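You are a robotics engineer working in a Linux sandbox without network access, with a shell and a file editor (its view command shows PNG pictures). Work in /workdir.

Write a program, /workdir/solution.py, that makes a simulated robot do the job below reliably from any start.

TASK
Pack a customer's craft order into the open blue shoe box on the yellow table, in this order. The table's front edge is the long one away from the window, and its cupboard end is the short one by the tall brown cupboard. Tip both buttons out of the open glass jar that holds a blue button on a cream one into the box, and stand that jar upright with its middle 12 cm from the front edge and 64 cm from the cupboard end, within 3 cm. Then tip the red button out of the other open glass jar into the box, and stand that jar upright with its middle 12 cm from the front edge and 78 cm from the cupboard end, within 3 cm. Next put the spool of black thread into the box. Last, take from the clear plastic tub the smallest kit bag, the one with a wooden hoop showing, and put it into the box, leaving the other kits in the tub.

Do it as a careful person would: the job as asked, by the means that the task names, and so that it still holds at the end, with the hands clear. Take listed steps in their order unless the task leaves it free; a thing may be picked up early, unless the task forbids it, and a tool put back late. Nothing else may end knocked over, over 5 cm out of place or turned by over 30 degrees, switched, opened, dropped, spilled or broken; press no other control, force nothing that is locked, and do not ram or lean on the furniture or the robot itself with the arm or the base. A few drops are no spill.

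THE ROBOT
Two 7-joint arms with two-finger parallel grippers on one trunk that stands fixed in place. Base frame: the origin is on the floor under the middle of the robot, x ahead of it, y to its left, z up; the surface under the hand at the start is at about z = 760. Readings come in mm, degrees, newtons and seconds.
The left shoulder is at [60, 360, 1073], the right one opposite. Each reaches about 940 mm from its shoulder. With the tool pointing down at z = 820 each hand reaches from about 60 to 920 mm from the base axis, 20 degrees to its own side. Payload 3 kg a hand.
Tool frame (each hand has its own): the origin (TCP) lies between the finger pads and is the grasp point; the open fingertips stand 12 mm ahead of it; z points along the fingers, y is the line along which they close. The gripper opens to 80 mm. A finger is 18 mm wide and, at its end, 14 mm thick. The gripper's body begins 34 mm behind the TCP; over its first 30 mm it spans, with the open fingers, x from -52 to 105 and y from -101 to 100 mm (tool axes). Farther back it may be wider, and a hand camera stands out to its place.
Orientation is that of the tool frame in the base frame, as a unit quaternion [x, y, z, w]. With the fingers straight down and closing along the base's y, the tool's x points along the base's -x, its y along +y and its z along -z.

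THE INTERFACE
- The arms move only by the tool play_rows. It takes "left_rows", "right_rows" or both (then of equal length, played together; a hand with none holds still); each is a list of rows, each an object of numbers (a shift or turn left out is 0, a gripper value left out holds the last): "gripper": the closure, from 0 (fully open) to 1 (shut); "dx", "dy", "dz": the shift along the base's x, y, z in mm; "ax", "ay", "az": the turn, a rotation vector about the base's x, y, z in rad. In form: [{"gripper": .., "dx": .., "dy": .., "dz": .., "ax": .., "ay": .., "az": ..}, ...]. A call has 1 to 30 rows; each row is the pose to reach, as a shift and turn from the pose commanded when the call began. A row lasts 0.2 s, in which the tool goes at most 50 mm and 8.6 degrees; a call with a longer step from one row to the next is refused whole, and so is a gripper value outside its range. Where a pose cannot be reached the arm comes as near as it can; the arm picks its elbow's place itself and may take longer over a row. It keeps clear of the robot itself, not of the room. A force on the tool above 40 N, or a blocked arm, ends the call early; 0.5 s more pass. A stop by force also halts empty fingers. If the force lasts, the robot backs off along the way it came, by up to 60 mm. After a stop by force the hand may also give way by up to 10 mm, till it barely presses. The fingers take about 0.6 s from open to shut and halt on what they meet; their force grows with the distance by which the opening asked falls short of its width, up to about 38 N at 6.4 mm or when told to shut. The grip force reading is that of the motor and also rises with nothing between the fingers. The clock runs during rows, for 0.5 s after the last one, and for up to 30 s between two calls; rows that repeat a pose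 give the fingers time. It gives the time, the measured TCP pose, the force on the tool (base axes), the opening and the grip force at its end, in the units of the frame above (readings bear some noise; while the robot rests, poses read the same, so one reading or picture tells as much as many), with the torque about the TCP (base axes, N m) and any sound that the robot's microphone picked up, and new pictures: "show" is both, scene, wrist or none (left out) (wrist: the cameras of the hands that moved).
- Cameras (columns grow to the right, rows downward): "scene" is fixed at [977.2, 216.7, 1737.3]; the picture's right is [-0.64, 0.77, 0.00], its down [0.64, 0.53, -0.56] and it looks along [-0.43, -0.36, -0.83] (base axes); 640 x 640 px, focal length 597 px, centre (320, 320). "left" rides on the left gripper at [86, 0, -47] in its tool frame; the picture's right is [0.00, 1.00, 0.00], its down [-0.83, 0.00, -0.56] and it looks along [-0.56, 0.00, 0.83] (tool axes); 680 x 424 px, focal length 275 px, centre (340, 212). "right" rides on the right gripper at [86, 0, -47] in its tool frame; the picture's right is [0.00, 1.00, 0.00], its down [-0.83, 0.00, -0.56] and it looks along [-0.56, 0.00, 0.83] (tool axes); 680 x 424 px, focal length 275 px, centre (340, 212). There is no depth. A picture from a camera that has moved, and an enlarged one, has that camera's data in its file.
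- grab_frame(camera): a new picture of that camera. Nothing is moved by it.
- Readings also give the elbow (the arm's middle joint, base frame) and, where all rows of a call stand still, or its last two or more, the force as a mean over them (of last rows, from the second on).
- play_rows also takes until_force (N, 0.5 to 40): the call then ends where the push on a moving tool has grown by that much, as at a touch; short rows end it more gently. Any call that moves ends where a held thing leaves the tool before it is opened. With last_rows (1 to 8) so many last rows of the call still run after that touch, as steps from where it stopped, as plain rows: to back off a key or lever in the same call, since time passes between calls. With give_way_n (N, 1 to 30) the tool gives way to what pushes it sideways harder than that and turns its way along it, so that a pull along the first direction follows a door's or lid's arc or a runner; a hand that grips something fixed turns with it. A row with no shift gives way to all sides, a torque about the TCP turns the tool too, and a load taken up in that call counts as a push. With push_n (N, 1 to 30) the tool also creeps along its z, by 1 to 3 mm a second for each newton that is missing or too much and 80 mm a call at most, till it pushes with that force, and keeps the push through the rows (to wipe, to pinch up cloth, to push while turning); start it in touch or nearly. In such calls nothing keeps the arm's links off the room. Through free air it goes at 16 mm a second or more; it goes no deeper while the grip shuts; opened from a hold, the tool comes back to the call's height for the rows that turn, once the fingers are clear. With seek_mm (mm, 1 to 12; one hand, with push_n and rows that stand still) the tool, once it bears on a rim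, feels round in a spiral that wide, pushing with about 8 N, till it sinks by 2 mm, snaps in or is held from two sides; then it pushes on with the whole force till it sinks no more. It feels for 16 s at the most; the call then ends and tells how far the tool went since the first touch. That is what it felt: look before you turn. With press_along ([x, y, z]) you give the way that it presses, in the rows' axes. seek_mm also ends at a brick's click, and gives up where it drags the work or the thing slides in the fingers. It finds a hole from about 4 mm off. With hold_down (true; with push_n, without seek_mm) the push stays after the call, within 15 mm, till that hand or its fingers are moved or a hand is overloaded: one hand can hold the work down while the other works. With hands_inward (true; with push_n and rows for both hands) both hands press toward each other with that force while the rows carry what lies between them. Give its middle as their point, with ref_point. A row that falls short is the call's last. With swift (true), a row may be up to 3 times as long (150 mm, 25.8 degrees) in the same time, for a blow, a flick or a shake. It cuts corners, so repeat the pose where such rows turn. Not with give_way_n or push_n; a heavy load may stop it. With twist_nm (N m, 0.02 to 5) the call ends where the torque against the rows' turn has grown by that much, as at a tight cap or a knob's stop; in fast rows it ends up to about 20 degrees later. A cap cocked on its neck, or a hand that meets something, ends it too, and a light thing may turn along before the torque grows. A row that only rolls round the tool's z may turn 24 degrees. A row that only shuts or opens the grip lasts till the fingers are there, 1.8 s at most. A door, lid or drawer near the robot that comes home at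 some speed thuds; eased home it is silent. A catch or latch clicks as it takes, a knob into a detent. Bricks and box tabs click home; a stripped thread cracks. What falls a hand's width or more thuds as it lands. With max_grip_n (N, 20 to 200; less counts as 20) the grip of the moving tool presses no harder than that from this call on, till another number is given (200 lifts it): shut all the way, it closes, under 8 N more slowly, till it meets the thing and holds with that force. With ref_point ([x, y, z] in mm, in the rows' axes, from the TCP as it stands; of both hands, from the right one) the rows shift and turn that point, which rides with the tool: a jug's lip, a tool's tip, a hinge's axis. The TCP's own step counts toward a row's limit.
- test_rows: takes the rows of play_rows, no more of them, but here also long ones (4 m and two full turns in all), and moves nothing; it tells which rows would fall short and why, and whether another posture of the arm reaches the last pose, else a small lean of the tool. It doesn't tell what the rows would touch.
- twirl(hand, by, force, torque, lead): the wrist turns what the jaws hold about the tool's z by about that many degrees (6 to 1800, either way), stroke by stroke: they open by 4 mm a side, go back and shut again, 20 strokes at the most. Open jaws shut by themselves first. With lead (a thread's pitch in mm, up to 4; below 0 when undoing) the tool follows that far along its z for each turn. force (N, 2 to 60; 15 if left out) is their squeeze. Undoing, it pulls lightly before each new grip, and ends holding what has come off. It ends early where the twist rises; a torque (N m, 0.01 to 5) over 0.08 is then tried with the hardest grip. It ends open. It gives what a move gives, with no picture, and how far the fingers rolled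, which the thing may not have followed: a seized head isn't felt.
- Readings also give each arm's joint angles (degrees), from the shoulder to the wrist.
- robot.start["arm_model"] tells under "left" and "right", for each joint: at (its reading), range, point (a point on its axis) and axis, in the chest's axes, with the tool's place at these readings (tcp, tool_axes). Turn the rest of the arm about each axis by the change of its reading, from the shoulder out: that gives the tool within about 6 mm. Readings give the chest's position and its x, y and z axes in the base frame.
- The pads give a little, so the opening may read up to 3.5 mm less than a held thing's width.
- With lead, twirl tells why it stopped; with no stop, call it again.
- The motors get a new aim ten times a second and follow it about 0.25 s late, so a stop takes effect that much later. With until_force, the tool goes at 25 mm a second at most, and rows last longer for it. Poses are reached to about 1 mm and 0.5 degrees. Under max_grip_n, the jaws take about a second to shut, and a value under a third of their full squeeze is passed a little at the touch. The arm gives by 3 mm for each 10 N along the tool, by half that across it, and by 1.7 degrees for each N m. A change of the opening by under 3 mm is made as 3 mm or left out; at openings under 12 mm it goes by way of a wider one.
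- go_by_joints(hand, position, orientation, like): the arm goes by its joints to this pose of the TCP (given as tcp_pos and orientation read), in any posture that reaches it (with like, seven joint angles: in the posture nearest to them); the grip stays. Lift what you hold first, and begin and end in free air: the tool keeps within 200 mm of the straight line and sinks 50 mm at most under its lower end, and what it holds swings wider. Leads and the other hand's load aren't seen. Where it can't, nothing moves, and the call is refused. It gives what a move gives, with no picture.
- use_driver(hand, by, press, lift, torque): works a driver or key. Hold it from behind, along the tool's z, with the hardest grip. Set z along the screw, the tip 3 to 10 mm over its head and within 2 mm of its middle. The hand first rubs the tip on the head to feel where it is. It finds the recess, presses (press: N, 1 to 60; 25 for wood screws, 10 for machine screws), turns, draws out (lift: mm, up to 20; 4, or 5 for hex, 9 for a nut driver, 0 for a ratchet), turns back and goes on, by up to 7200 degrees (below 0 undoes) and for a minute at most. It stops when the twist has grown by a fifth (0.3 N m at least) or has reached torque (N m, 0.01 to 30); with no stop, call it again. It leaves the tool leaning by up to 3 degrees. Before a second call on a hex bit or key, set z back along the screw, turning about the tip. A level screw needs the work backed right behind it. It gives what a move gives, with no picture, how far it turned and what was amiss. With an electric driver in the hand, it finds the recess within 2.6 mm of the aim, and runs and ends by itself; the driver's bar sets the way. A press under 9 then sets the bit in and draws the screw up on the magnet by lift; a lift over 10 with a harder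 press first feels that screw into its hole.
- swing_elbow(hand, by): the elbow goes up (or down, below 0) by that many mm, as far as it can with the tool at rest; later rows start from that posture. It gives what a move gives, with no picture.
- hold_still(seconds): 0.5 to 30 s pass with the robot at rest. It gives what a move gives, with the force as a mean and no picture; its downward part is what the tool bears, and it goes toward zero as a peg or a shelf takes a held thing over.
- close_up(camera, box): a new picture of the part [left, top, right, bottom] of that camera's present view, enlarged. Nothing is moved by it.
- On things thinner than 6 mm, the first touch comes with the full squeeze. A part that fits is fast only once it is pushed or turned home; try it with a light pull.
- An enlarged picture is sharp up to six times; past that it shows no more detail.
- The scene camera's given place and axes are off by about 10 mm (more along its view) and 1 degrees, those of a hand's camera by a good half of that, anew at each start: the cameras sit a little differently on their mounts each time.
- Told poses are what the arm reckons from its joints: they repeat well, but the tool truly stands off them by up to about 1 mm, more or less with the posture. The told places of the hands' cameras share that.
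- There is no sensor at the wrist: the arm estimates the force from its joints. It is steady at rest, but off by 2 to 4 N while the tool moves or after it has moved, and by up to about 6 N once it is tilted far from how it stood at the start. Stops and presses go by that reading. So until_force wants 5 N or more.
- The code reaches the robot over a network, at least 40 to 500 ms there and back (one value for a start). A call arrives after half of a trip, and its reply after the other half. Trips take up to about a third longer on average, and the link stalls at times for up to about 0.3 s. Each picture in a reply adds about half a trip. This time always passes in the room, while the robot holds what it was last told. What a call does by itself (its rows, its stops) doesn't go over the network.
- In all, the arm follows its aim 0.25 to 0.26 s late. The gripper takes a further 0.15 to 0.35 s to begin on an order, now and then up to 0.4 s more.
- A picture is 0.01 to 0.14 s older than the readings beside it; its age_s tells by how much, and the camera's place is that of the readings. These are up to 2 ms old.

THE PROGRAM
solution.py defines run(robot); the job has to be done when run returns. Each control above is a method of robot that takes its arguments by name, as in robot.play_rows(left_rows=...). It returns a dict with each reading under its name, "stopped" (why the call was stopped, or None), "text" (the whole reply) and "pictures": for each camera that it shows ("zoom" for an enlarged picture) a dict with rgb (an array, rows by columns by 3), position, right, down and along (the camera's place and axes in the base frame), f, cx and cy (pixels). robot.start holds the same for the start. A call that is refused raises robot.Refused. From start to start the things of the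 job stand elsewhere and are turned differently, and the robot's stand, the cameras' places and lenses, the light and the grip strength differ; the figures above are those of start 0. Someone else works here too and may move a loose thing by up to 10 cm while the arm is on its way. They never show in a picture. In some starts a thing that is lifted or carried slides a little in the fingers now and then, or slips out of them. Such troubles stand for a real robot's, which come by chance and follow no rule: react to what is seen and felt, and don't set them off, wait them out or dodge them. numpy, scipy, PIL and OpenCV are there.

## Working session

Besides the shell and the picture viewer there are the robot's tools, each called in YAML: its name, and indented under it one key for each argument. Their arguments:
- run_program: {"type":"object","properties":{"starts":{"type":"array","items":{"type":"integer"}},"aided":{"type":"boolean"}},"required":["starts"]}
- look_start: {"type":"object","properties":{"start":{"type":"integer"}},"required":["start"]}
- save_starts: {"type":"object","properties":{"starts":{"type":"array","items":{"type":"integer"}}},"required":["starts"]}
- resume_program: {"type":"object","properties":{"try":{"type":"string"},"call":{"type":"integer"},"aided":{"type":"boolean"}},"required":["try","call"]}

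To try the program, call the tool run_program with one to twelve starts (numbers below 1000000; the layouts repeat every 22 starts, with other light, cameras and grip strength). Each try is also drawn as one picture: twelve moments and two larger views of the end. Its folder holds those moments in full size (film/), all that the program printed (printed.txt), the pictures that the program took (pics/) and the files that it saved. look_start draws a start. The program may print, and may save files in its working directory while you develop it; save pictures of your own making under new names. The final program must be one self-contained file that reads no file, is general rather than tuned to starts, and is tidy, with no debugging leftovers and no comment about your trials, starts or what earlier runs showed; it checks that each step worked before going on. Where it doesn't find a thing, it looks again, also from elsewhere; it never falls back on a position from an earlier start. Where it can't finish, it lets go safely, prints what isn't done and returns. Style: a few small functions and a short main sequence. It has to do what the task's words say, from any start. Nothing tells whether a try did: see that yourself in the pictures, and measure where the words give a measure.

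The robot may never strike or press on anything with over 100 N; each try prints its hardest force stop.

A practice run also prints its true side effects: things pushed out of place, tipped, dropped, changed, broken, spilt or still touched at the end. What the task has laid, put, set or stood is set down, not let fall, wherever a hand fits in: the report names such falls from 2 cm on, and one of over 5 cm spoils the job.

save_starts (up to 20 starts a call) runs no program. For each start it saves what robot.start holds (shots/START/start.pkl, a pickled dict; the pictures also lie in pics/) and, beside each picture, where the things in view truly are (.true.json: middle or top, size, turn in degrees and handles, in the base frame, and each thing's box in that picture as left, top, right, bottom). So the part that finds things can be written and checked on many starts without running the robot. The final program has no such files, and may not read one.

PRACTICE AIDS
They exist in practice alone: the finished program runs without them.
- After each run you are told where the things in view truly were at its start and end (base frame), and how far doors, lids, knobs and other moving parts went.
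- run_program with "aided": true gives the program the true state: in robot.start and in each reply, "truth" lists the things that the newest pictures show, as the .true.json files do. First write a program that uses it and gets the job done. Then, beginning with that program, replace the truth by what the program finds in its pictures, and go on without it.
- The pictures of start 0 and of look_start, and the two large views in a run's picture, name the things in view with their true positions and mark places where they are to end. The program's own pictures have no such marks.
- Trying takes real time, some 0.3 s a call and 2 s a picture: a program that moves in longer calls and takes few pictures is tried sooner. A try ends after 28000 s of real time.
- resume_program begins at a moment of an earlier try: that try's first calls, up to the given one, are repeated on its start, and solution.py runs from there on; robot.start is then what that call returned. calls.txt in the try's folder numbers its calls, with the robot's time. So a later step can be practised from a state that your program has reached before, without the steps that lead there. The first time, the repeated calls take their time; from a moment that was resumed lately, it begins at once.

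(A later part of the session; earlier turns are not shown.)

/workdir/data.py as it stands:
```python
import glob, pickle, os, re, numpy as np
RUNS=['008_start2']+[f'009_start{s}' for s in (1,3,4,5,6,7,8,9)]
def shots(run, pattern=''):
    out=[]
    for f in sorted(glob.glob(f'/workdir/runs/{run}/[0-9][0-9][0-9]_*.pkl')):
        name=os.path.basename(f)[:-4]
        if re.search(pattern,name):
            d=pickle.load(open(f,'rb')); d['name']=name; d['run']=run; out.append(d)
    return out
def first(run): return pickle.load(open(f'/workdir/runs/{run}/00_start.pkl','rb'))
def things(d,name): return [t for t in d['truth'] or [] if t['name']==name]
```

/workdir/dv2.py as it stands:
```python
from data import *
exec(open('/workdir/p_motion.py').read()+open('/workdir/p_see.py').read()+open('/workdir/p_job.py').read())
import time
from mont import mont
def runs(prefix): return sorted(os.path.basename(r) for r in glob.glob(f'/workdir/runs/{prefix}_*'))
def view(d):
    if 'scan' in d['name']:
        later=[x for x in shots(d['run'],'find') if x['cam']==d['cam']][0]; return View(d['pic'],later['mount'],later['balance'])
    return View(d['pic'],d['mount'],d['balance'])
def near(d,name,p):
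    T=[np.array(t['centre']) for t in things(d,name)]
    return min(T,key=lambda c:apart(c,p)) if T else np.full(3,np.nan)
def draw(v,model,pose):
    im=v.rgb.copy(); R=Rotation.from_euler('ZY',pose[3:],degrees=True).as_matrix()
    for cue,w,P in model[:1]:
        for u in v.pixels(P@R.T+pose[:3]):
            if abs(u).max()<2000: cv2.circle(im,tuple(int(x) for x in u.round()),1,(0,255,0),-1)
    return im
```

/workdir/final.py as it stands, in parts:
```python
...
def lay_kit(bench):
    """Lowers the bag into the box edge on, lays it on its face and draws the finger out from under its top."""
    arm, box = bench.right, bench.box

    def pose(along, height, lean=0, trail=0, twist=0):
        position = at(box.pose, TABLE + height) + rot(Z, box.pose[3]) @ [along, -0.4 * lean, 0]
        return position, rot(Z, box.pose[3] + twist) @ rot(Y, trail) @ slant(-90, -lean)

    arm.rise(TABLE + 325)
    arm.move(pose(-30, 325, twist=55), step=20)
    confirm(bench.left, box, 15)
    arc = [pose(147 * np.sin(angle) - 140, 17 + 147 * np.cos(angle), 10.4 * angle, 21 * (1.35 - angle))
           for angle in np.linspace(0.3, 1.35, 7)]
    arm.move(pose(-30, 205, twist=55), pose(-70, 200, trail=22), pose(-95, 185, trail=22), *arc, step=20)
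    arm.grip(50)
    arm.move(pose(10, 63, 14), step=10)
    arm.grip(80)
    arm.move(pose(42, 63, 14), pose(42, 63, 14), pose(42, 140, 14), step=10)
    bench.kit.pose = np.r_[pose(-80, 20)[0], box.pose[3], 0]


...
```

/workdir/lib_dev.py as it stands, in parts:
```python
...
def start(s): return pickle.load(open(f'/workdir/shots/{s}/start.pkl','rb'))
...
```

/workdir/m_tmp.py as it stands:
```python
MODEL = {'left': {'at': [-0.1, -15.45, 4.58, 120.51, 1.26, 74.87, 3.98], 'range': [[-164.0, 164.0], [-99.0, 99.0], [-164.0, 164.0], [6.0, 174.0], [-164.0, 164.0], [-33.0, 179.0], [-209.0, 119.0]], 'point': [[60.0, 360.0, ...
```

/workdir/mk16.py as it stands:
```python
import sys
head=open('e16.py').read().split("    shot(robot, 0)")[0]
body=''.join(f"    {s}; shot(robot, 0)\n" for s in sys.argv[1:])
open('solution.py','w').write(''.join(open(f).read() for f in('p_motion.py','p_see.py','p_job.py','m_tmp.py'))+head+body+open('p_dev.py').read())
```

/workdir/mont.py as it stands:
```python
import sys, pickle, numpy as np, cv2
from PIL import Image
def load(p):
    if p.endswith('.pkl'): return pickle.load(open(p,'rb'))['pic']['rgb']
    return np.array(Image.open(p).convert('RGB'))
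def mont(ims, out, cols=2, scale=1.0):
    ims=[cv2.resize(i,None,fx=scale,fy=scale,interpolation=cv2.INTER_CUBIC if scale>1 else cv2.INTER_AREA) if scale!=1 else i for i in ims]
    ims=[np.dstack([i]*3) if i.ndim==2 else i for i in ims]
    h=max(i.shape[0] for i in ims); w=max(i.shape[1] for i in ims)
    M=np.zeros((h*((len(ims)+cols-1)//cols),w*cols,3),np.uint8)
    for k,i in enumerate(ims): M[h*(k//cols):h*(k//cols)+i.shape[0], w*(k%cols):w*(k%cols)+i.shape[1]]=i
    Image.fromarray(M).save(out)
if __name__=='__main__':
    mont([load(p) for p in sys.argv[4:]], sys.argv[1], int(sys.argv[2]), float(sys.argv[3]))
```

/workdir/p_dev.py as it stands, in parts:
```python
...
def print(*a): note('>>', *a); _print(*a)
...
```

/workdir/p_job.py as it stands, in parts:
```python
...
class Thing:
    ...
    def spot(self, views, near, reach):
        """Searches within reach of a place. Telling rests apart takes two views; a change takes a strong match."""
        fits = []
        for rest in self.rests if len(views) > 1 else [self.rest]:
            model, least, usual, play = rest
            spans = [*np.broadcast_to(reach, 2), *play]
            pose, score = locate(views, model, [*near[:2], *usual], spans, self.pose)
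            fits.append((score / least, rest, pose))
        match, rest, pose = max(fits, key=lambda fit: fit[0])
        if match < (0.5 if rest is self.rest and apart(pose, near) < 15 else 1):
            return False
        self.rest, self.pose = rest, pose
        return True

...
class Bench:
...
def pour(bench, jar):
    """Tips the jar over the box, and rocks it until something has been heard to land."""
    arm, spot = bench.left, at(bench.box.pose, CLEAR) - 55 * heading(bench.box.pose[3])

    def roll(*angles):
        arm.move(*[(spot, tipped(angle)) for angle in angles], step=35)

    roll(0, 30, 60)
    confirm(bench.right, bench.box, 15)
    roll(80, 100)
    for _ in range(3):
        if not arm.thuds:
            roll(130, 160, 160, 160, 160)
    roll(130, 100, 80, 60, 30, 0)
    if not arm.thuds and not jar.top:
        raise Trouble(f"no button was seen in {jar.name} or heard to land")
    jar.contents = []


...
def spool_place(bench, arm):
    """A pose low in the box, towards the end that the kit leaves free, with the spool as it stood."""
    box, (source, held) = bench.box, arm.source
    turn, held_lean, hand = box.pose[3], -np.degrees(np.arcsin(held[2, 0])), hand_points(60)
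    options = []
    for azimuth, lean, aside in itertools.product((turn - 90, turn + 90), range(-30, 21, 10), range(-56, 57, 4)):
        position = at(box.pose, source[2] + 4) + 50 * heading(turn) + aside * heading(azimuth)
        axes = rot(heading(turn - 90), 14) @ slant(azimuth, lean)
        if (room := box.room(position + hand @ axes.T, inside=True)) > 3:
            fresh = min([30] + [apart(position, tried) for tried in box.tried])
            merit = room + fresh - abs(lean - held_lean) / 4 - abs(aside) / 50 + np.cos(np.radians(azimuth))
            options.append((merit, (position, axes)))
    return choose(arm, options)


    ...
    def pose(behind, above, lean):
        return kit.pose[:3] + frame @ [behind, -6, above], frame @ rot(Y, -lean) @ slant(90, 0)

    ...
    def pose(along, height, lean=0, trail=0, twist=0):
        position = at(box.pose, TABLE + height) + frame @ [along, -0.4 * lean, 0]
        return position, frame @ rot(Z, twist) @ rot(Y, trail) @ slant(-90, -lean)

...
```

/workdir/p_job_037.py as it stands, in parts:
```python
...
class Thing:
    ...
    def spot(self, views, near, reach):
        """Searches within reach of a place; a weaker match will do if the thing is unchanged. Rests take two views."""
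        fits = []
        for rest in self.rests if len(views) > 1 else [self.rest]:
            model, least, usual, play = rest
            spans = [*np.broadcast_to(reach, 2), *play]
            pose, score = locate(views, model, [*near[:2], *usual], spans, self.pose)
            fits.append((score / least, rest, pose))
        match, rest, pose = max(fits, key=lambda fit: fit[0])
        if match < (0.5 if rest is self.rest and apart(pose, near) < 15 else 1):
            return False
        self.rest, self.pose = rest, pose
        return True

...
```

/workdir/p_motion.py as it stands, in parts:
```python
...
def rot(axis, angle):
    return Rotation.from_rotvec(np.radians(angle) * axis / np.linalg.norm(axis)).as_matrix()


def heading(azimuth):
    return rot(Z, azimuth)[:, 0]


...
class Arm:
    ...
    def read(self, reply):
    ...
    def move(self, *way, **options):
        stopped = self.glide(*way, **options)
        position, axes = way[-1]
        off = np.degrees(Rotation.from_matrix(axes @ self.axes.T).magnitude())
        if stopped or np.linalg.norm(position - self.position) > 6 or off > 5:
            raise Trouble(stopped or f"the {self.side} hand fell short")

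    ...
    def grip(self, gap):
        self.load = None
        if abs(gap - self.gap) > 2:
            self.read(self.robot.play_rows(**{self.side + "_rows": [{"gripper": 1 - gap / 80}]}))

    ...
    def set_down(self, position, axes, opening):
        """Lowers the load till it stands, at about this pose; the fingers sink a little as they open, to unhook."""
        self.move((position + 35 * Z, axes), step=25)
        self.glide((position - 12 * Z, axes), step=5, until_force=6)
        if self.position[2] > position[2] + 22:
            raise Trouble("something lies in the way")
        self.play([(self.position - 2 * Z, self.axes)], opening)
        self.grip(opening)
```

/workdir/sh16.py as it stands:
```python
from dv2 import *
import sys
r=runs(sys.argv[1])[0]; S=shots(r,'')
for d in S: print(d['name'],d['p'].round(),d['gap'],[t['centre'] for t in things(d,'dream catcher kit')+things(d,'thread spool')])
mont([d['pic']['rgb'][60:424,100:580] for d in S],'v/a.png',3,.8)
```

```bash
cd /workdir && python - <<'EOF'
from dv2 import *
ims=[]
for r,k in (('045_start120',130),('045_start120',132),('045_start120',134),('045_start115',145)):
    d=[x for x in shots(r,'pack_kit-find') if x['name'].startswith('%03d'%k)][0]; ims.append(d['pic']['rgb'])
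mont(ims,'v/a.png',2,.8)
EOF
```

```text
(no output)
```

View /workdir/v/a.png

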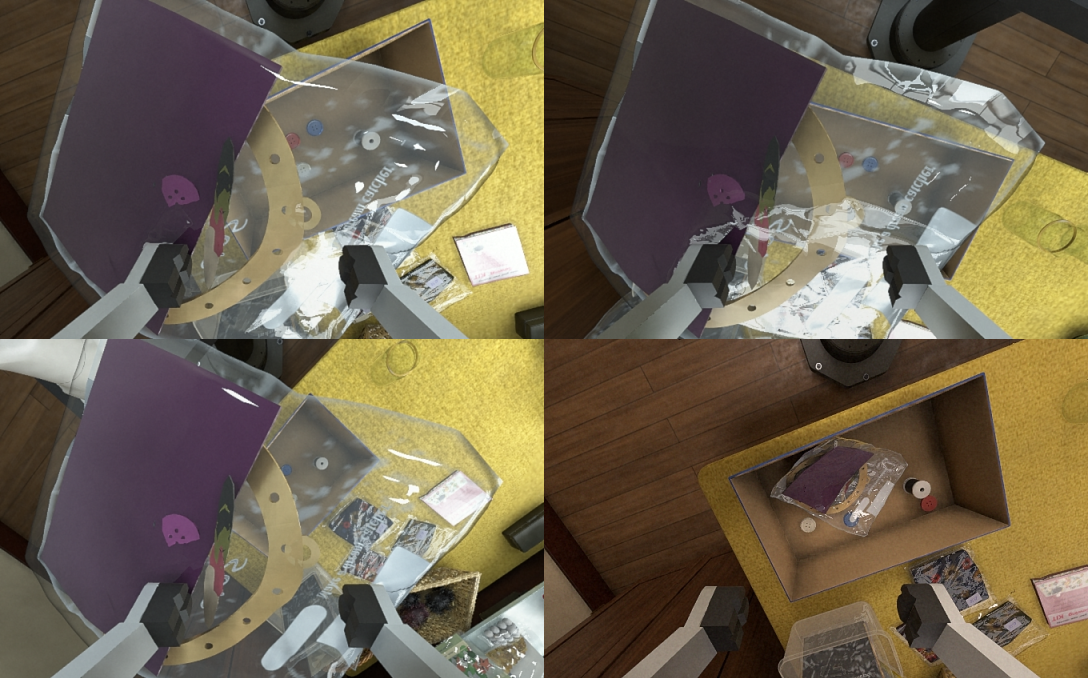

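```bash
cd /workdir && cp p_job.py p_job_045_pin.py && cp p_job_037.py p_job.py && python - <<'EOF'
s=open('p_job.py').read()
s=s.replace('''"""Searches within reach of a place; a weaker match will do if the thing is unchanged. Rests take two views."""''','''"""Searches within reach of a place. Telling rests apart takes two views; a change takes a strong match."""''')
open('p_job.py','w').write(s)
EOF
grep -n "empty_jar\|pour\|stand_jar\|take_jar" runs/045_start114/log.txt | cut -c1-200 | sed -n 1,60p
```

```text
42:#23 empty_jar-take_jar go_b l t=60.5 p=[633,278,986] Fz=-1.8 gap=80.0/0.0 q=[-9,10,7,124,64,54,-122] 
43:#24 empty_jar-take_jar play l t=62.4 p=[636,267,881] Fz=0.7 gap=80.0/0.1 q=[-9,23,9,122,72,47,-134] 
44:#25 take_jar-confirm look left
46:#26 empty_jar-take_jar play l t=64.1 p=[648,223,844] Fz=-0.3 gap=80.0/0.1 q=[-6,30,11,118,75,42,-135] 
47:#27 take_jar-confirm look left
49:#28 take_jar-seize play l t=66.2 p=[648,223,844] Fz=-0.3 gap=54.4/30.1 q=[-6,30,11,118,75,42,-135] 
50:#29 empty_jar-take_jar play l t=67.9 p=[647,223,984] Fz=-3.2 gap=54.4/30.4 q=[-6,13,10,122,66,49,-119] 
51:#30 empty_jar-pour play l t=72.6 p=[530,-98,986] Fz=-2.0 gap=54.4/29.6 q=[11,22,24,115,83,50,-70] 
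52:#31 pour-confirm look right jar[503,-114,963]t53 button[487,-122,931]t53 button[483,-122,928]t53
54:#32 empty_jar-pour play l t=75.3 p=[529,-98,985] Fz=-3.4 gap=54.4/29.6 q=[1,35,28,114,99,75,-50] 
55:#33 empty_jar-pour play l t=78.2 p=[530,-98,984] Fz=-2.0 gap=54.4/30.0 q=[0,36,31,113,98,75,8]  heard: thud, thud
56:#34 empty_jar-pour play l t=83.9 p=[528,-98,985] Fz=-3.2 gap=54.4/29.5 q=[15,19,24,114,63,40,-111] 
57:#35 empty_jar-stand_jar play l t=86.5 p=[504,202,985] Fz=-1.6 gap=54.4/29.9 q=[-2,-8,11,148,76,47,-125] 
58:#36 stand_jar-set_down play l t=88.2 p=[505,203,878] Fz=0.0 gap=54.4/30.2 q=[-1,8,11,145,89,42,-144] 
59:#37 stand_jar-set_down play l t=90.8 p=[505,202,844] Fz=0.4 gap=54.4/29.5 q=[-1,14,11,143,93,41,-150] stopped in row 9 (left hand): the force on the tool changed by as much as was asked; the comman
60:#38 stand_jar-set_down play l t=92.2 p=[504,202,842] Fz=0.4 gap=80.0/0.1 q=[-1,14,11,143,93,41,-151] 
61:#39 empty_jar-stand_jar play l t=93.7 p=[493,247,880] Fz=0.2 gap=80.0/0.0 q=[-4,5,8,148,84,46,-145] 
82:#51 empty_jar-take_jar go_b l t=115.2 p=[674,407,985] Fz=0.1 gap=80.0/0.0 q=[-25,20,9,110,54,64,-122] 
83:#52 empty_jar-take_jar play l t=117.1 p=[676,397,882] Fz=-0.2 gap=80.0/0.0 q=[-24,30,10,110,56,56,-130] 
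84:#53 take_jar-confirm look left
86:#54 empty_jar-take_jar play l t=119.1 p=[688,351,842] Fz=-1.0 gap=80.0/0.0 q=[-21,36,13,109,60,50,-132] 
87:#55 take_jar-confirm look left
89:#56 take_jar-seize play l t=121.5 p=[688,352,842] Fz=-1.1 gap=55.2/30.2 q=[-21,36,13,109,60,50,-132] 
90:#57 empty_jar-take_jar play l t=123.1 p=[688,352,985] Fz=-1.6 gap=55.2/30.2 q=[-22,20,13,111,55,59,-119] 
91:#58 empty_jar-pour play l t=128.6 p=[530,-98,985] Fz=-1.8 gap=55.2/29.8 q=[2,25,34,115,79,47,-70] 
92:#59 pour-confirm look right jar[504,-112,962]t53 button[485,-120,927]t53
94:#60 empty_jar-pour play l t=131.4 p=[531,-98,986] Fz=-1.5 gap=55.2/29.9 q=[-6,38,38,113,95,70,-50] 
95:#61 empty_jar-pour play l t=134.3 p=[530,-98,985] Fz=-1.3 gap=55.2/29.8 q=[-7,39,39,113,94,71,9]  heard: thud
96:#62 empty_jar-pour play l t=140.0 p=[531,-98,985] Fz=-1.8 gap=55.2/29.9 q=[6,21,33,114,59,37,-109] 
97:#63 empty_jar-stand_jar play l t=143.3 p=[505,343,985] Fz=-0.9 gap=55.2/29.7 q=[-23,-6,9,145,63,61,-131] 
98:#64 stand_jar-set_down play l t=145.0 p=[507,342,878] Fz=-0.3 gap=55.2/29.8 q=[-21,9,9,144,70,52,-144] 
99:#65 stand_jar-set_down play l t=147.6 p=[506,344,842] Fz=0.7 gap=55.2/30.1 q=[-21,15,9,142,73,50,-150] stopped in row 10 (left hand): the force on the tool changed by as much as was asked; the comm
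100:#66 stand_jar-set_down play l t=149.0 p=[506,342,840] Fz=1.4 gap=80.0/0.1 q=[-21,15,9,142,73,50,-150] 
101:#67 empty_jar-stand_jar play l t=150.5 p=[494,387,878] Fz=-0.5 gap=80.0/0.0 q=[-24,9,6,144,65,55,-146] 
```

```bash
cd /workdir && grep -n -A40 "Done: emptying and standing the second" runs/045_start123/log.txt | cut -c1-170 | sed -n 1,44p
```

```text
110:>> Done: emptying and standing the second jar
111-#73 stand_by-find go_b r t=151.2 p=[396,-503,1291] Fz=-1.8 gap=80.0/0.0 q=[-13,-32,-12,117,7,95,-93] 
112-#74 stand_by-find look right
113-    SPOT the box [531,-131,876,89,0] s=0.84 err=[1,-1] dyaw=-0.6
114-#75 find_spool-find go_b l t=154.1 p=[673,82,972] Fz=0.0 gap=80.0/0.1 q=[12,27,14,97,-9,55,33] 
115-#76 find_spool-find look left
116-#77 find_spool-find go_b l t=156.4 p=[701,152,972] Fz=0.4 gap=80.0/0.0 q=[5,27,14,97,-7,55,-24] 
117-#78 find_spool-find look left
118-    SPOT the spool [770,79,781,0,0] s=0.97 err=[-3,0]
119-    SPOT the spool [768,82,774,157,90] s=0.84 err=[-5,3]
120-#79 pack_spool-take_spool play l t=158.4 p=[701,152,972] Fz=0.5 gap=64.1/0.1 q=[5,27,14,97,-7,55,-24] 
121-#80 pack_spool-take_spool go_b l t=160.4 p=[771,79,984] Fz=1.2 gap=64.1/0.1 q=[15,46,9,61,-7,72,3] 
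122-#81 pack_spool-take_spool play l t=162.3 p=[770,79,832] Fz=0.4 gap=64.1/0.1 q=[16,56,8,66,-8,57,3] 
123-#82 take_spool-confirm look left
124-    SPOT the spool [770,80,781,0,0] s=0.94 err=[-3,1]
125-#83 pack_spool-take_spool play l t=164.0 p=[770,79,786] Fz=0.0 gap=64.1/0.0 q=[16,61,7,64,-8,54,4] 
126-#84 take_spool-seize play l t=165.5 p=[770,79,786] Fz=1.3 gap=16.2/29.0 q=[16,61,7,64,-8,54,3] 
127-#85 pack_spool-take_spool play l t=167.5 p=[770,79,984] Fz=0.1 gap=16.2/28.7 q=[16,46,8,62,-6,71,3] 
128-#86 pack_spool-find go_b l t=169.9 p=[435,-31,1160] Fz=0.3 gap=16.2/29.2 q=[29,-3,15,109,1,74,0] 
129-#87 pack_spool-find look left spool[437,-32,1155]
130-    SPOT the box [528,-134,876,90,0] s=0.78 err=[-2,-4] dyaw=-0.1
131-#88 pack_spool go_b l t=172.4 p=[556,-85,985] Fz=2.2 gap=16.2/29.1 q=[36,31,10,85,-15,74,51] 
132-#89 pack_spool play l t=173.6 p=[556,-84,922] Fz=1.4 gap=16.2/29.3 q=[36,35,9,88,-16,67,53] 
133-#90 pack_spool-confirm look right spool[559,-83,917]t14
134-    SPOT the box [531,-131,876,90,0] s=0.73 err=[1,-1] dyaw=-0.1
135-#91 pack_spool-set_down play l t=175.4 p=[556,-84,825] Fz=1.6 gap=16.2/29.1 q=[37,44,8,89,-18,58,55] 
136-#92 pack_spool-set_down play l t=177.8 p=[556,-85,792] Fz=2.3 gap=16.2/29.0 q=[37,47,7,88,-19,55,55] stopped in row 9 (left hand): the force on the tool changed by as
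137-#93 pack_spool-set_down play l t=179.1 p=[556,-84,790] Fz=1.7 gap=60.3/0.0 q=[37,47,7,88,-19,56,55] 
138-#94 find-rise play l t=181.3 p=[556,-84,986] Fz=-1.7 gap=60.3/0.0 q=[36,31,9,85,-15,74,50] 
139-#95 find_spool-find go_b l t=183.0 p=[470,-58,980] Fz=1.2 gap=60.3/0.1 q=[37,11,8,118,-3,48,31]  heard: thud
140-#96 find_spool-find look left button[573,-178,766]t180 spool[465,-41,778]t90
141-#97 find_spool-find go_b l t=185.4 p=[521,-2,979] Fz=1.2 gap=60.3/0.0 q=[27,11,11,118,-1,48,-27] 
142-#98 find_spool-find look left
143-    SPOT the spool [467,-48,781,0,0] s=0.31 err=[2,-7]
144-    SPOT the spool [469,-42,774,75,90] s=0.62 err=[4,-1]
145-#99 find_spool-find go_b l t=187.7 p=[423,35,1100] Fz=2.3 gap=60.3/0.0 q=[28,-13,12,128,3,61,-2] 
146-#100 find_spool-find look left
147-#101 find_spool-find go_b l t=190.1 p=[562,93,1101] Fz=0.6 gap=60.3/0.1 q=[23,2,3,111,2,65,-65] 
148-#102 find_spool-find look left
149-    SPOT the spool [464,-49,781,0,0] s=0.39 err=[-1,-8]
150-    SPOT the spool [468,-43,774,76,90] s=0.50 err=[3,-2]
```

```bash
cd /workdir && ls runs/045_start123 | head -5; ls runs/045_start123 | tail -8; sed -n 90,96p runs/045_start123/calls.txt | cut -c1-200
cat > mk17.py <<'EOF'
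import sys
side=sys.argv[1]
head=f'''
def shot(robot):
    robot.grab_frame(camera='{side}')
def run(robot):
    robot.start.setdefault('arm_model', MODEL); robot.start.setdefault('chest position', [0, 0, 1073])
    arm = Arm(robot, '{side}'); other = Arm(robot, '{"left" if side=="right" else "right"}'); p0, A0 = arm.position, arm.axes
'''
body=''.join(f"    {s}; shot(robot)\n" for s in sys.argv[2:])
open('solution.py','w').write(''.join(open(f).read() for f in('p_motion.py','p_see.py','p_job.py','m_tmp.py'))+head+body+open('p_dev.py').read())
EOF
python mk17.py left "pass" "arm.play([(p0-2*Z,A0)],60)" "arm.move((p0+10*Z,A0),step=10)" "arm.move((p0+60*Z,A0),step=20); robot.close_up(camera='left',box=[190,224,490,424])"
```

```text
002_survey-scan.pkl
004_survey-scan.pkl
006_survey-scan.pkl
008_survey-scan.pkl
00_start.pkl
235_pack_kit-find.pkl
calls.txt
film
film.png
log.txt
pics
printed.txt
solution.py
90 173.7 s grab_frame
91 175.4 s play_rows
92 177.8 s play_rows
93 179.1 s play_rows
94 181.3 s play_rows
95 183.0 s go_by_joints
96 183.1 s grab_frame
```

resume_program:
  try: "045_start123"
  call: 92
  aided: true

```text
start 123: the program ran to its end; ended at 182 s after 8 calls; force stops 0; side effects: none; picture: runs/046_start123/film.png
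truly, at the start (base frame, mm): tall jam jar middle [650.0, 170.0, 804.0], turned -90.0 degrees; shoe box middle [530.0, -130.0, 818.0], turned -90.0 degrees; coat button middle [650.0, 170.0, 771.0], turned -90.0 degrees; yellow table top [550.0, 370.0, 760.0], turned -90.0 degrees; tall jam jar middle [690.0, 300.0, 804.0], turned -90.0 degrees; coat button middle [690.0, 300.0, 766.0], turned -90.0 degrees; thread spool middle [773.0, 79.0, 781.0], turned -102.0 degrees; stock shoe box top [530.0, -130.0, 764.0], turned -90.0 degrees; dream catcher kit middle [759.0, -364.0, 860.0], turned -90.0 degrees; colouring kit middle [813.0, -334.0, 891.0], turned -91.0 degrees; scratch art kit middle [783.0, -368.0, 867.0], turned -91.0 degrees
truly, at the end (base frame, mm): tall jam jar middle [505.0, 148.0, 804.0], turned -90.0 degrees; shoe box middle [530.0, -130.0, 818.0], turned -90.0 degrees; coat button middle [613.0, -97.0, 778.0], turned -76.0 degrees; coat button middle [573.0, -178.0, 766.0], turned -141.0 degrees; yellow table top [550.0, 370.0, 760.0], turned -90.0 degrees; tall jam jar middle [504.0, 290.0, 804.0], turned -90.0 degrees; coat button middle [545.0, -166.0, 766.0], turned -12.0 degrees; thread spool middle [557.0, -64.0, 785.0], turned -81.0 degrees; stock shoe box top [530.0, -130.0, 764.0], turned -90.0 degrees; dream catcher kit middle [759.0, -364.0, 860.0], turned -90.0 degrees; navy fabric pack middle [763.0, -118.0, 773.0], turned -85.0 degrees; red fabric pack middle [875.0, -185.0, 766.0], turned -72.0 degrees; colouring kit middle [813.0, -334.0, 891.0], turned -91.0 degrees; scratch art kit middle [783.0, -368.0, 867.0], turned -91.0 degrees; clear plastic tub middle [783.0, -367.0, 809.0], turned -90.0 degrees; olive fabric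 pack middle [915.0, -34.0, 766.0], turned -68.0 degrees
truly, parts that move: kitchen scale tare button slides from 0 (shut) to 2 (open) mm: -0 at the start, -0 to -0 on the way, -0 at the end; button tin lid turns from 0 (shut) to 110 (open) degrees: -0 at the start, -0 to -0 on the way, -0 at the end
```

```bash
cd /workdir && cut -c1-190 runs/046_start123/log.txt; python - <<'EOF'
from dv2 import *
S=shots('046_start123','')
ims=[cv2.resize(d['pic']['rgb'][224:424,190:490] if d['pic']['rgb'].shape[1]==680 and 'run-run' not in d['name'] else d['pic']['rgb'],(450,300),interpolation=cv2.INTER_CUBIC) for d in S]
mont(ims[:4],'v/a.png',2,1)
EOF
```

```text
#1 run-shot look left jar[505,148,804] box[530,-130,818] button[613,-97,778]t90 button[573,-178,766]t180 jar[504,290,804] button[545,-166,766]t180 spool[558,-83,788]t14 kit[759,-364,860]t8
#2 run-run play l t=179.2 p=[556,-84,790] Fz=1.7 gap=60.3/0.1 q=[37,48,7,87,-19,56,55] 
#3 run-shot look left spool[558,-67,786]t2
#4 run-run play l t=180.5 p=[556,-84,802] Fz=0.4 gap=60.3/0.0 q=[37,46,7,89,-19,55,55] 
#5 run-shot look left spool[557,-66,787]t6
#6 run-run play l t=181.9 p=[555,-85,852] Fz=-0.5 gap=60.3/0.1 q=[37,41,8,89,-18,60,54] 
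#7 run-run look left spool[557,-64,785]
#8 run-shot look left
```

View /workdir/v/a.png

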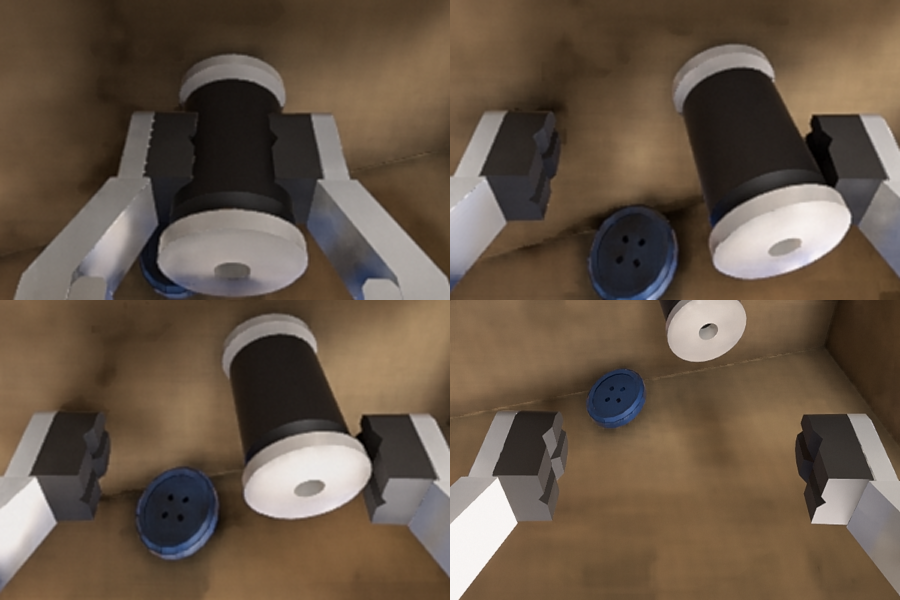

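```bash
cd /workdir && python mk16.py "arm.grip(50)" "arm.move(pose(10,63,14,-15), step=10)" "arm.grip(80)" "arm.move(pose(30,68,14,-32), step=10)" "arm.move(pose(55,70,14,-32), step=10)" "arm.move(pose(55,140,14,-32), step=10)"
```

```text
(no output)
```

resume_program:
  try: "037_start107"
  call: 122
  aided: true

```text
start 107: the program ran to its end; ended at 241 s after 12 calls; force stops 0; side effects: none; picture: runs/047_start107/film.png
truly, at the start (base frame, mm): tall jam jar middle [650.0, 170.0, 804.0], turned -90.0 degrees; shoe box middle [530.0, -130.0, 818.0], turned -90.0 degrees; coat button middle [650.0, 170.0, 771.0], turned -90.0 degrees; yellow table top [550.0, 370.0, 760.0], turned -90.0 degrees; tall jam jar middle [690.0, 300.0, 804.0], turned -90.0 degrees; coat button middle [690.0, 300.0, 766.0], turned -90.0 degrees; thread spool middle [787.0, -8.0, 781.0], turned -101.0 degrees; stock shoe box top [530.0, -130.0, 764.0], turned -90.0 degrees; dream catcher kit middle [759.0, -364.0, 860.0], turned -90.0 degrees
truly, at the end (base frame, mm): tall jam jar middle [504.0, 147.0, 804.0], turned -91.0 degrees; shoe box middle [530.0, -130.0, 818.0], turned -90.0 degrees; coat button middle [607.0, -103.0, 766.0], turned -28.0 degrees; yellow table top [550.0, 370.0, 760.0], turned -90.0 degrees; tall jam jar middle [507.0, 282.0, 804.0], turned -90.0 degrees; coat button middle [558.0, -142.0, 766.0], turned -44.0 degrees; thread spool middle [556.0, -69.0, 785.0], turned -70.0 degrees; stock shoe box top [530.0, -130.0, 764.0], turned -90.0 degrees; dream catcher kit middle [530.0, -163.0, 783.0]; navy fabric pack middle [763.0, -118.0, 773.0], turned -85.0 degrees; red fabric pack middle [875.0, -185.0,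 766.0], turned -72.0 degrees; colouring kit middle [813.0, -333.0, 891.0], turned -91.0 degrees; scratch art kit middle [783.0, -368.0, 867.0], turned -91.0 degrees; clear plastic tub middle [783.0, -367.0, 809.0], turned -90.0 degrees; olive fabric pack middle [915.0, -34.0, 766.0], turned -68.0 degrees; pink sewing kit middle [877.0, 104.0, 764.0], turned -90.0 degrees
```

```bash
cd /workdir && python sh16.py 047
```

```text
002_run-shot [ 533. -128.  809.] 49.6 [[531.0, -176.0, 787.0], [553.0, -76.0, 785.0]]
004_run-shot [ 533. -121.  823.] 49.6 [[531.0, -168.0, 795.0], [553.0, -76.0, 785.0]]
006_run-shot [ 533. -121.  823.] 79.6 [[530.0, -164.0, 782.0], [553.0, -74.0, 785.0]]
008_run-shot [ 535. -101.  828.] 79.6 [[530.0, -164.0, 782.0], [554.0, -72.0, 785.0]]
010_run-shot [533. -76. 830.] 79.6 [[530.0, -163.0, 783.0], [556.0, -69.0, 785.0]]
012_run-shot [534. -76. 900.] 79.6 [[530.0, -163.0, 783.0], [556.0, -69.0, 785.0]]
```

View /workdir/v/a.png

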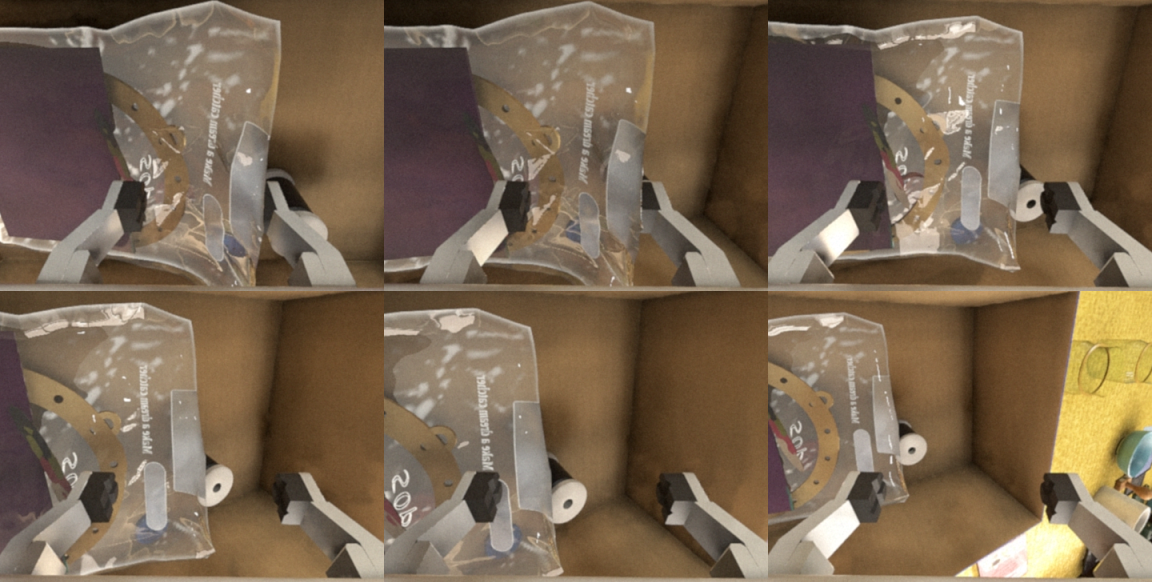

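```bash
cd /workdir && python - <<'EOF'
s=open('p_job.py').read()
old='''    arm.grip(50)
    arm.move(pose(10, 63, 14), step=10)
    arm.grip(80)
    arm.move(pose(42, 63, 14), pose(42, 63, 14), pose(42, 140, 14), step=10)
'''
new='''    arm.grip(36)
    arm.move(pose(8, 62, 14, -28), step=10)
    arm.grip(80)
    arm.move(pose(48, 75, 14, -28), pose(48, 150, 14, -28), step=10)
'''
assert old in s; s=s.replace(old,new)
old='''"""Lowers the bag into the box edge on, lays it on its face and draws the finger out from under its top."""'''
new='''"""Lowers the bag into the box edge on, lays it on its face, and tilts the hand so that its top slides off."""'''
assert old in s; s=s.replace(old,new)
s=s.replace("+ 50 * heading(turn) + aside","+ 46 * heading(turn) + aside").replace("rot(heading(turn - 90), 14)","rot(heading(turn - 90), 6)")
open('p_job.py','w').write(s)
s=open('p_motion.py').read()
s=s.replace("self.position - 2 * Z","self.position - 4 * Z"); open('p_motion.py','w').write(s)
EOF
python mk17.py left "other.picture()" "arm.move(*[(p0, tipped(a)) for a in (130,160,160,160,160)], step=35); other.picture()"
```

```text
(no output)
```

resume_program:
  try: "045_start114"
  call: 32
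  aided: true

```text
start 114: the program ran to its end; ended at 79 s after 5 calls; force stops 0; side effects: jar stock tipped; jar stock is still touched; picture: runs/048_start114/film.png
truly, at the start (base frame, mm): tall jam jar middle [650.0, 220.0, 804.0], turned -90.0 degrees; shoe box middle [525.0, -42.0, 818.0], turned 92.0 degrees; coat button middle [650.0, 220.0, 771.0], turned -90.0 degrees; yellow table top [550.0, 420.0, 760.0], turned -90.0 degrees; tall jam jar middle [690.0, 350.0, 804.0], turned -90.0 degrees; coat button middle [690.0, 350.0, 766.0], turned -90.0 degrees; thread spool middle [696.0, 72.0, 781.0], turned -128.0 degrees; stock shoe box top [525.0, -42.0, 764.0], turned 92.0 degrees; dream catcher kit middle [759.0, -314.0, 860.0], turned -90.0 degrees
truly, at the end (base frame, mm): tall jam jar middle [517.0, -119.0, 1016.0], turned -71.0 degrees; shoe box middle [525.0, -42.0, 818.0], turned 92.0 degrees; coat button middle [593.0, -176.0, 778.0], turned -96.0 degrees; yellow table top [550.0, 420.0, 760.0], turned -90.0 degrees; tall jam jar middle [690.0, 350.0, 804.0], turned -90.0 degrees; coat button middle [690.0, 350.0, 766.0], turned -90.0 degrees; thread spool middle [696.0, 72.0, 781.0], turned -128.0 degrees; stock shoe box top [525.0, -42.0, 764.0], turned 92.0 degrees; dream catcher kit middle [759.0, -314.0, 860.0], turned -90.0 degrees; navy fabric pack middle [763.0, -68.0, 773.0], turned -85.0 degrees; colouring kit middle [813.0, -284.0, 891.0], turned -91.0 degrees; scratch art kit middle [784.0, -318.0, 867.0], turned -91.0 degrees; clear plastic tub middle [783.0, -317.0, 809.0], turned -90.0 degrees; lolly stick kit middle [830.0, -320.0, 871.0], turned -89.0 degrees; red fabric pack middle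 [875.0, -135.0, 766.0], turned -72.0 degrees
truly, parts that move: left stock cupboard door turns from 0 (shut) to 92 (open) degrees: 0 at the start, 0 to 0 on the way, 0 at the end; kitchen scale tare button slides from 0 (shut) to 2 (open) mm: -0 at the start, -0 to -0 on the way, -0 at the end
```

```bash
cd /workdir && cut -c1-230 runs/048_start114/log.txt; python - <<'EOF'
from dv2 import *
S=shots('048_start114','')
ims=[d['pic']['rgb'] for d in S]
ims=[cv2.resize(im[60:290,170:540],(680,424),interpolation=cv2.INTER_CUBIC) if d['cam']=='right' else im for im,d in zip(ims,S)]
mont(ims[:4],'v/a.png',2,.85)
EOF
```

```text
#1 run-run look right jar[498,-120,994]t103 box[525,-42,818] button[502,-113,969]t168 button[519,-106,972]t165 jar[690,350,804] button[690,350,766] spool[696,72,781] kit[759,-314,860]t8
#2 run-shot look left jar[499,-120,994]t103 button[502,-112,969]t167 button[564,-100,890]t131
#3 run-run play l t=78.8 p=[530,-98,984] Fz=-1.5 gap=54.4/29.5 q=[0,36,31,113,98,75,9]  heard: thud, thud
#4 run-run look right jar[517,-119,1016]t145 button[593,-176,778]t90 button[614,-130,778]t74
#5 run-shot look left
```

View /workdir/v/a.png

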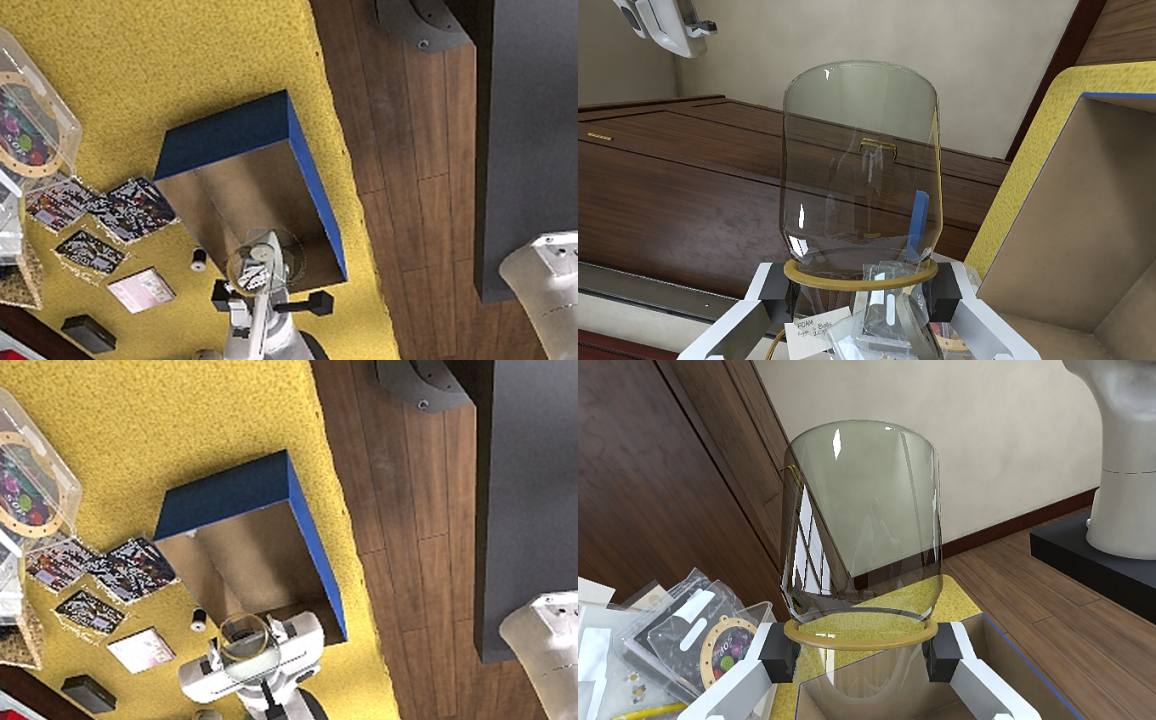

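```bash
cd /workdir && for f in p_job_013.py p_job_026.py p_job_034.py; do echo "== $f"; sed -n '/^def pour/,/^def stand_jar/p' $f | head -24; done; python - <<'EOF'
import glob,re,collections
C=collections.Counter()
for f in sorted(glob.glob('/workdir/runs/0*/log.txt')):
    L=[l for l in open(f) if 'pour play' in l]
    for l in L:
        if 'thud' in l:
            q=eval(re.search(r'q=(\[.*?\])',l).group(1)); C[(f.split('/')[3][:3], 'early' if q[6]<-25 else 'late')]+=l.count('thud')
print(sorted(C.items()))
EOF
```

```text
== p_job_013.py
def pour(bench, jar):
    """Tips the jar over the box, and rocks it until each button has been heard to land."""
    arm, spot = bench.left, at(bench.box.pose, CLEAR) - 55 * heading(bench.box.pose[3])

    def roll(*angles):
        arm.move(*[(spot, tipped(angle)) for angle in angles], step=35)

    roll(0, 30, 60)
    confirm(bench.right, bench.box, 15)
    landed = arm.thuds + len(jar.contents)
    roll(80, 100)
    for _ in range(3):
        if arm.thuds < landed:
            roll(130, 160, 160, 160, 160)
    jar.contents = []
    roll(130, 100, 80, 60, 30, 0)


def stand_jar(bench, jar, goal):
== p_job_026.py
def pour(bench, jar):
    """Tips the jar over the box, and rocks it until each button has been heard to land."""
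    arm, spot = bench.left, at(bench.box.pose, CLEAR) - 55 * heading(bench.box.pose[3])

    def roll(*angles):
        arm.move(*[(spot, tipped(angle)) for angle in angles], step=35)

    roll(0, 30, 60)
    confirm(bench.right, bench.box, 15)
    landed = arm.thuds + len(jar.contents)
    roll(80, 100)
    for _ in range(3):
        if arm.thuds < landed:
            roll(130, 160, 160, 160, 160)
    jar.contents = []
    roll(130, 100, 80, 60, 30, 0)


def stand_jar(bench, jar, goal):
== p_job_034.py
def pour(bench, jar):
    """Tips the jar over the box, and rocks it until each button has been heard to land."""
    arm, spot = bench.left, at(bench.box.pose, CLEAR) - 55 * heading(bench.box.pose[3])

    def roll(*angles):
        arm.move(*[(spot, tipped(angle)) for angle in angles], step=35)

    roll(0, 30, 60)
    confirm(bench.right, bench.box, 15)
    landed = arm.thuds + len(jar.contents)
    roll(80, 100)
    for _ in range(3):
        if arm.thuds < landed:
            roll(130, 160, 160, 160, 160)
    jar.contents = []
    roll(130, 100, 80, 60, 30, 0)


def stand_jar(bench, jar, goal):
[(('011', 'late'), 12), (('013', 'late'), 18), (('015', 'late'), 21), (('030', 'late'), 24), (('031', 'late'), 10), (('034', 'late'), 32), (('035', 'late'), 4), (('036', 'late'), 24), (('037', 'late'), 35), (('045', 'late'), 35)]
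```

```bash
cd /workdir && python - <<'EOF'
s=open('p_job.py').read()
old='''        if not arm.thuds:
            roll(130, 160, 160, 160, 160)
'''
new='''        roll(130, 160, 160, 160, 160)
        if arm.thuds:
            break
'''
assert old in s; open('p_job.py','w').write(s.replace(old,new))
EOF
cat p_motion.py p_see.py p_job.py p_dev.py > solution.py
```

```text
(no output)
```

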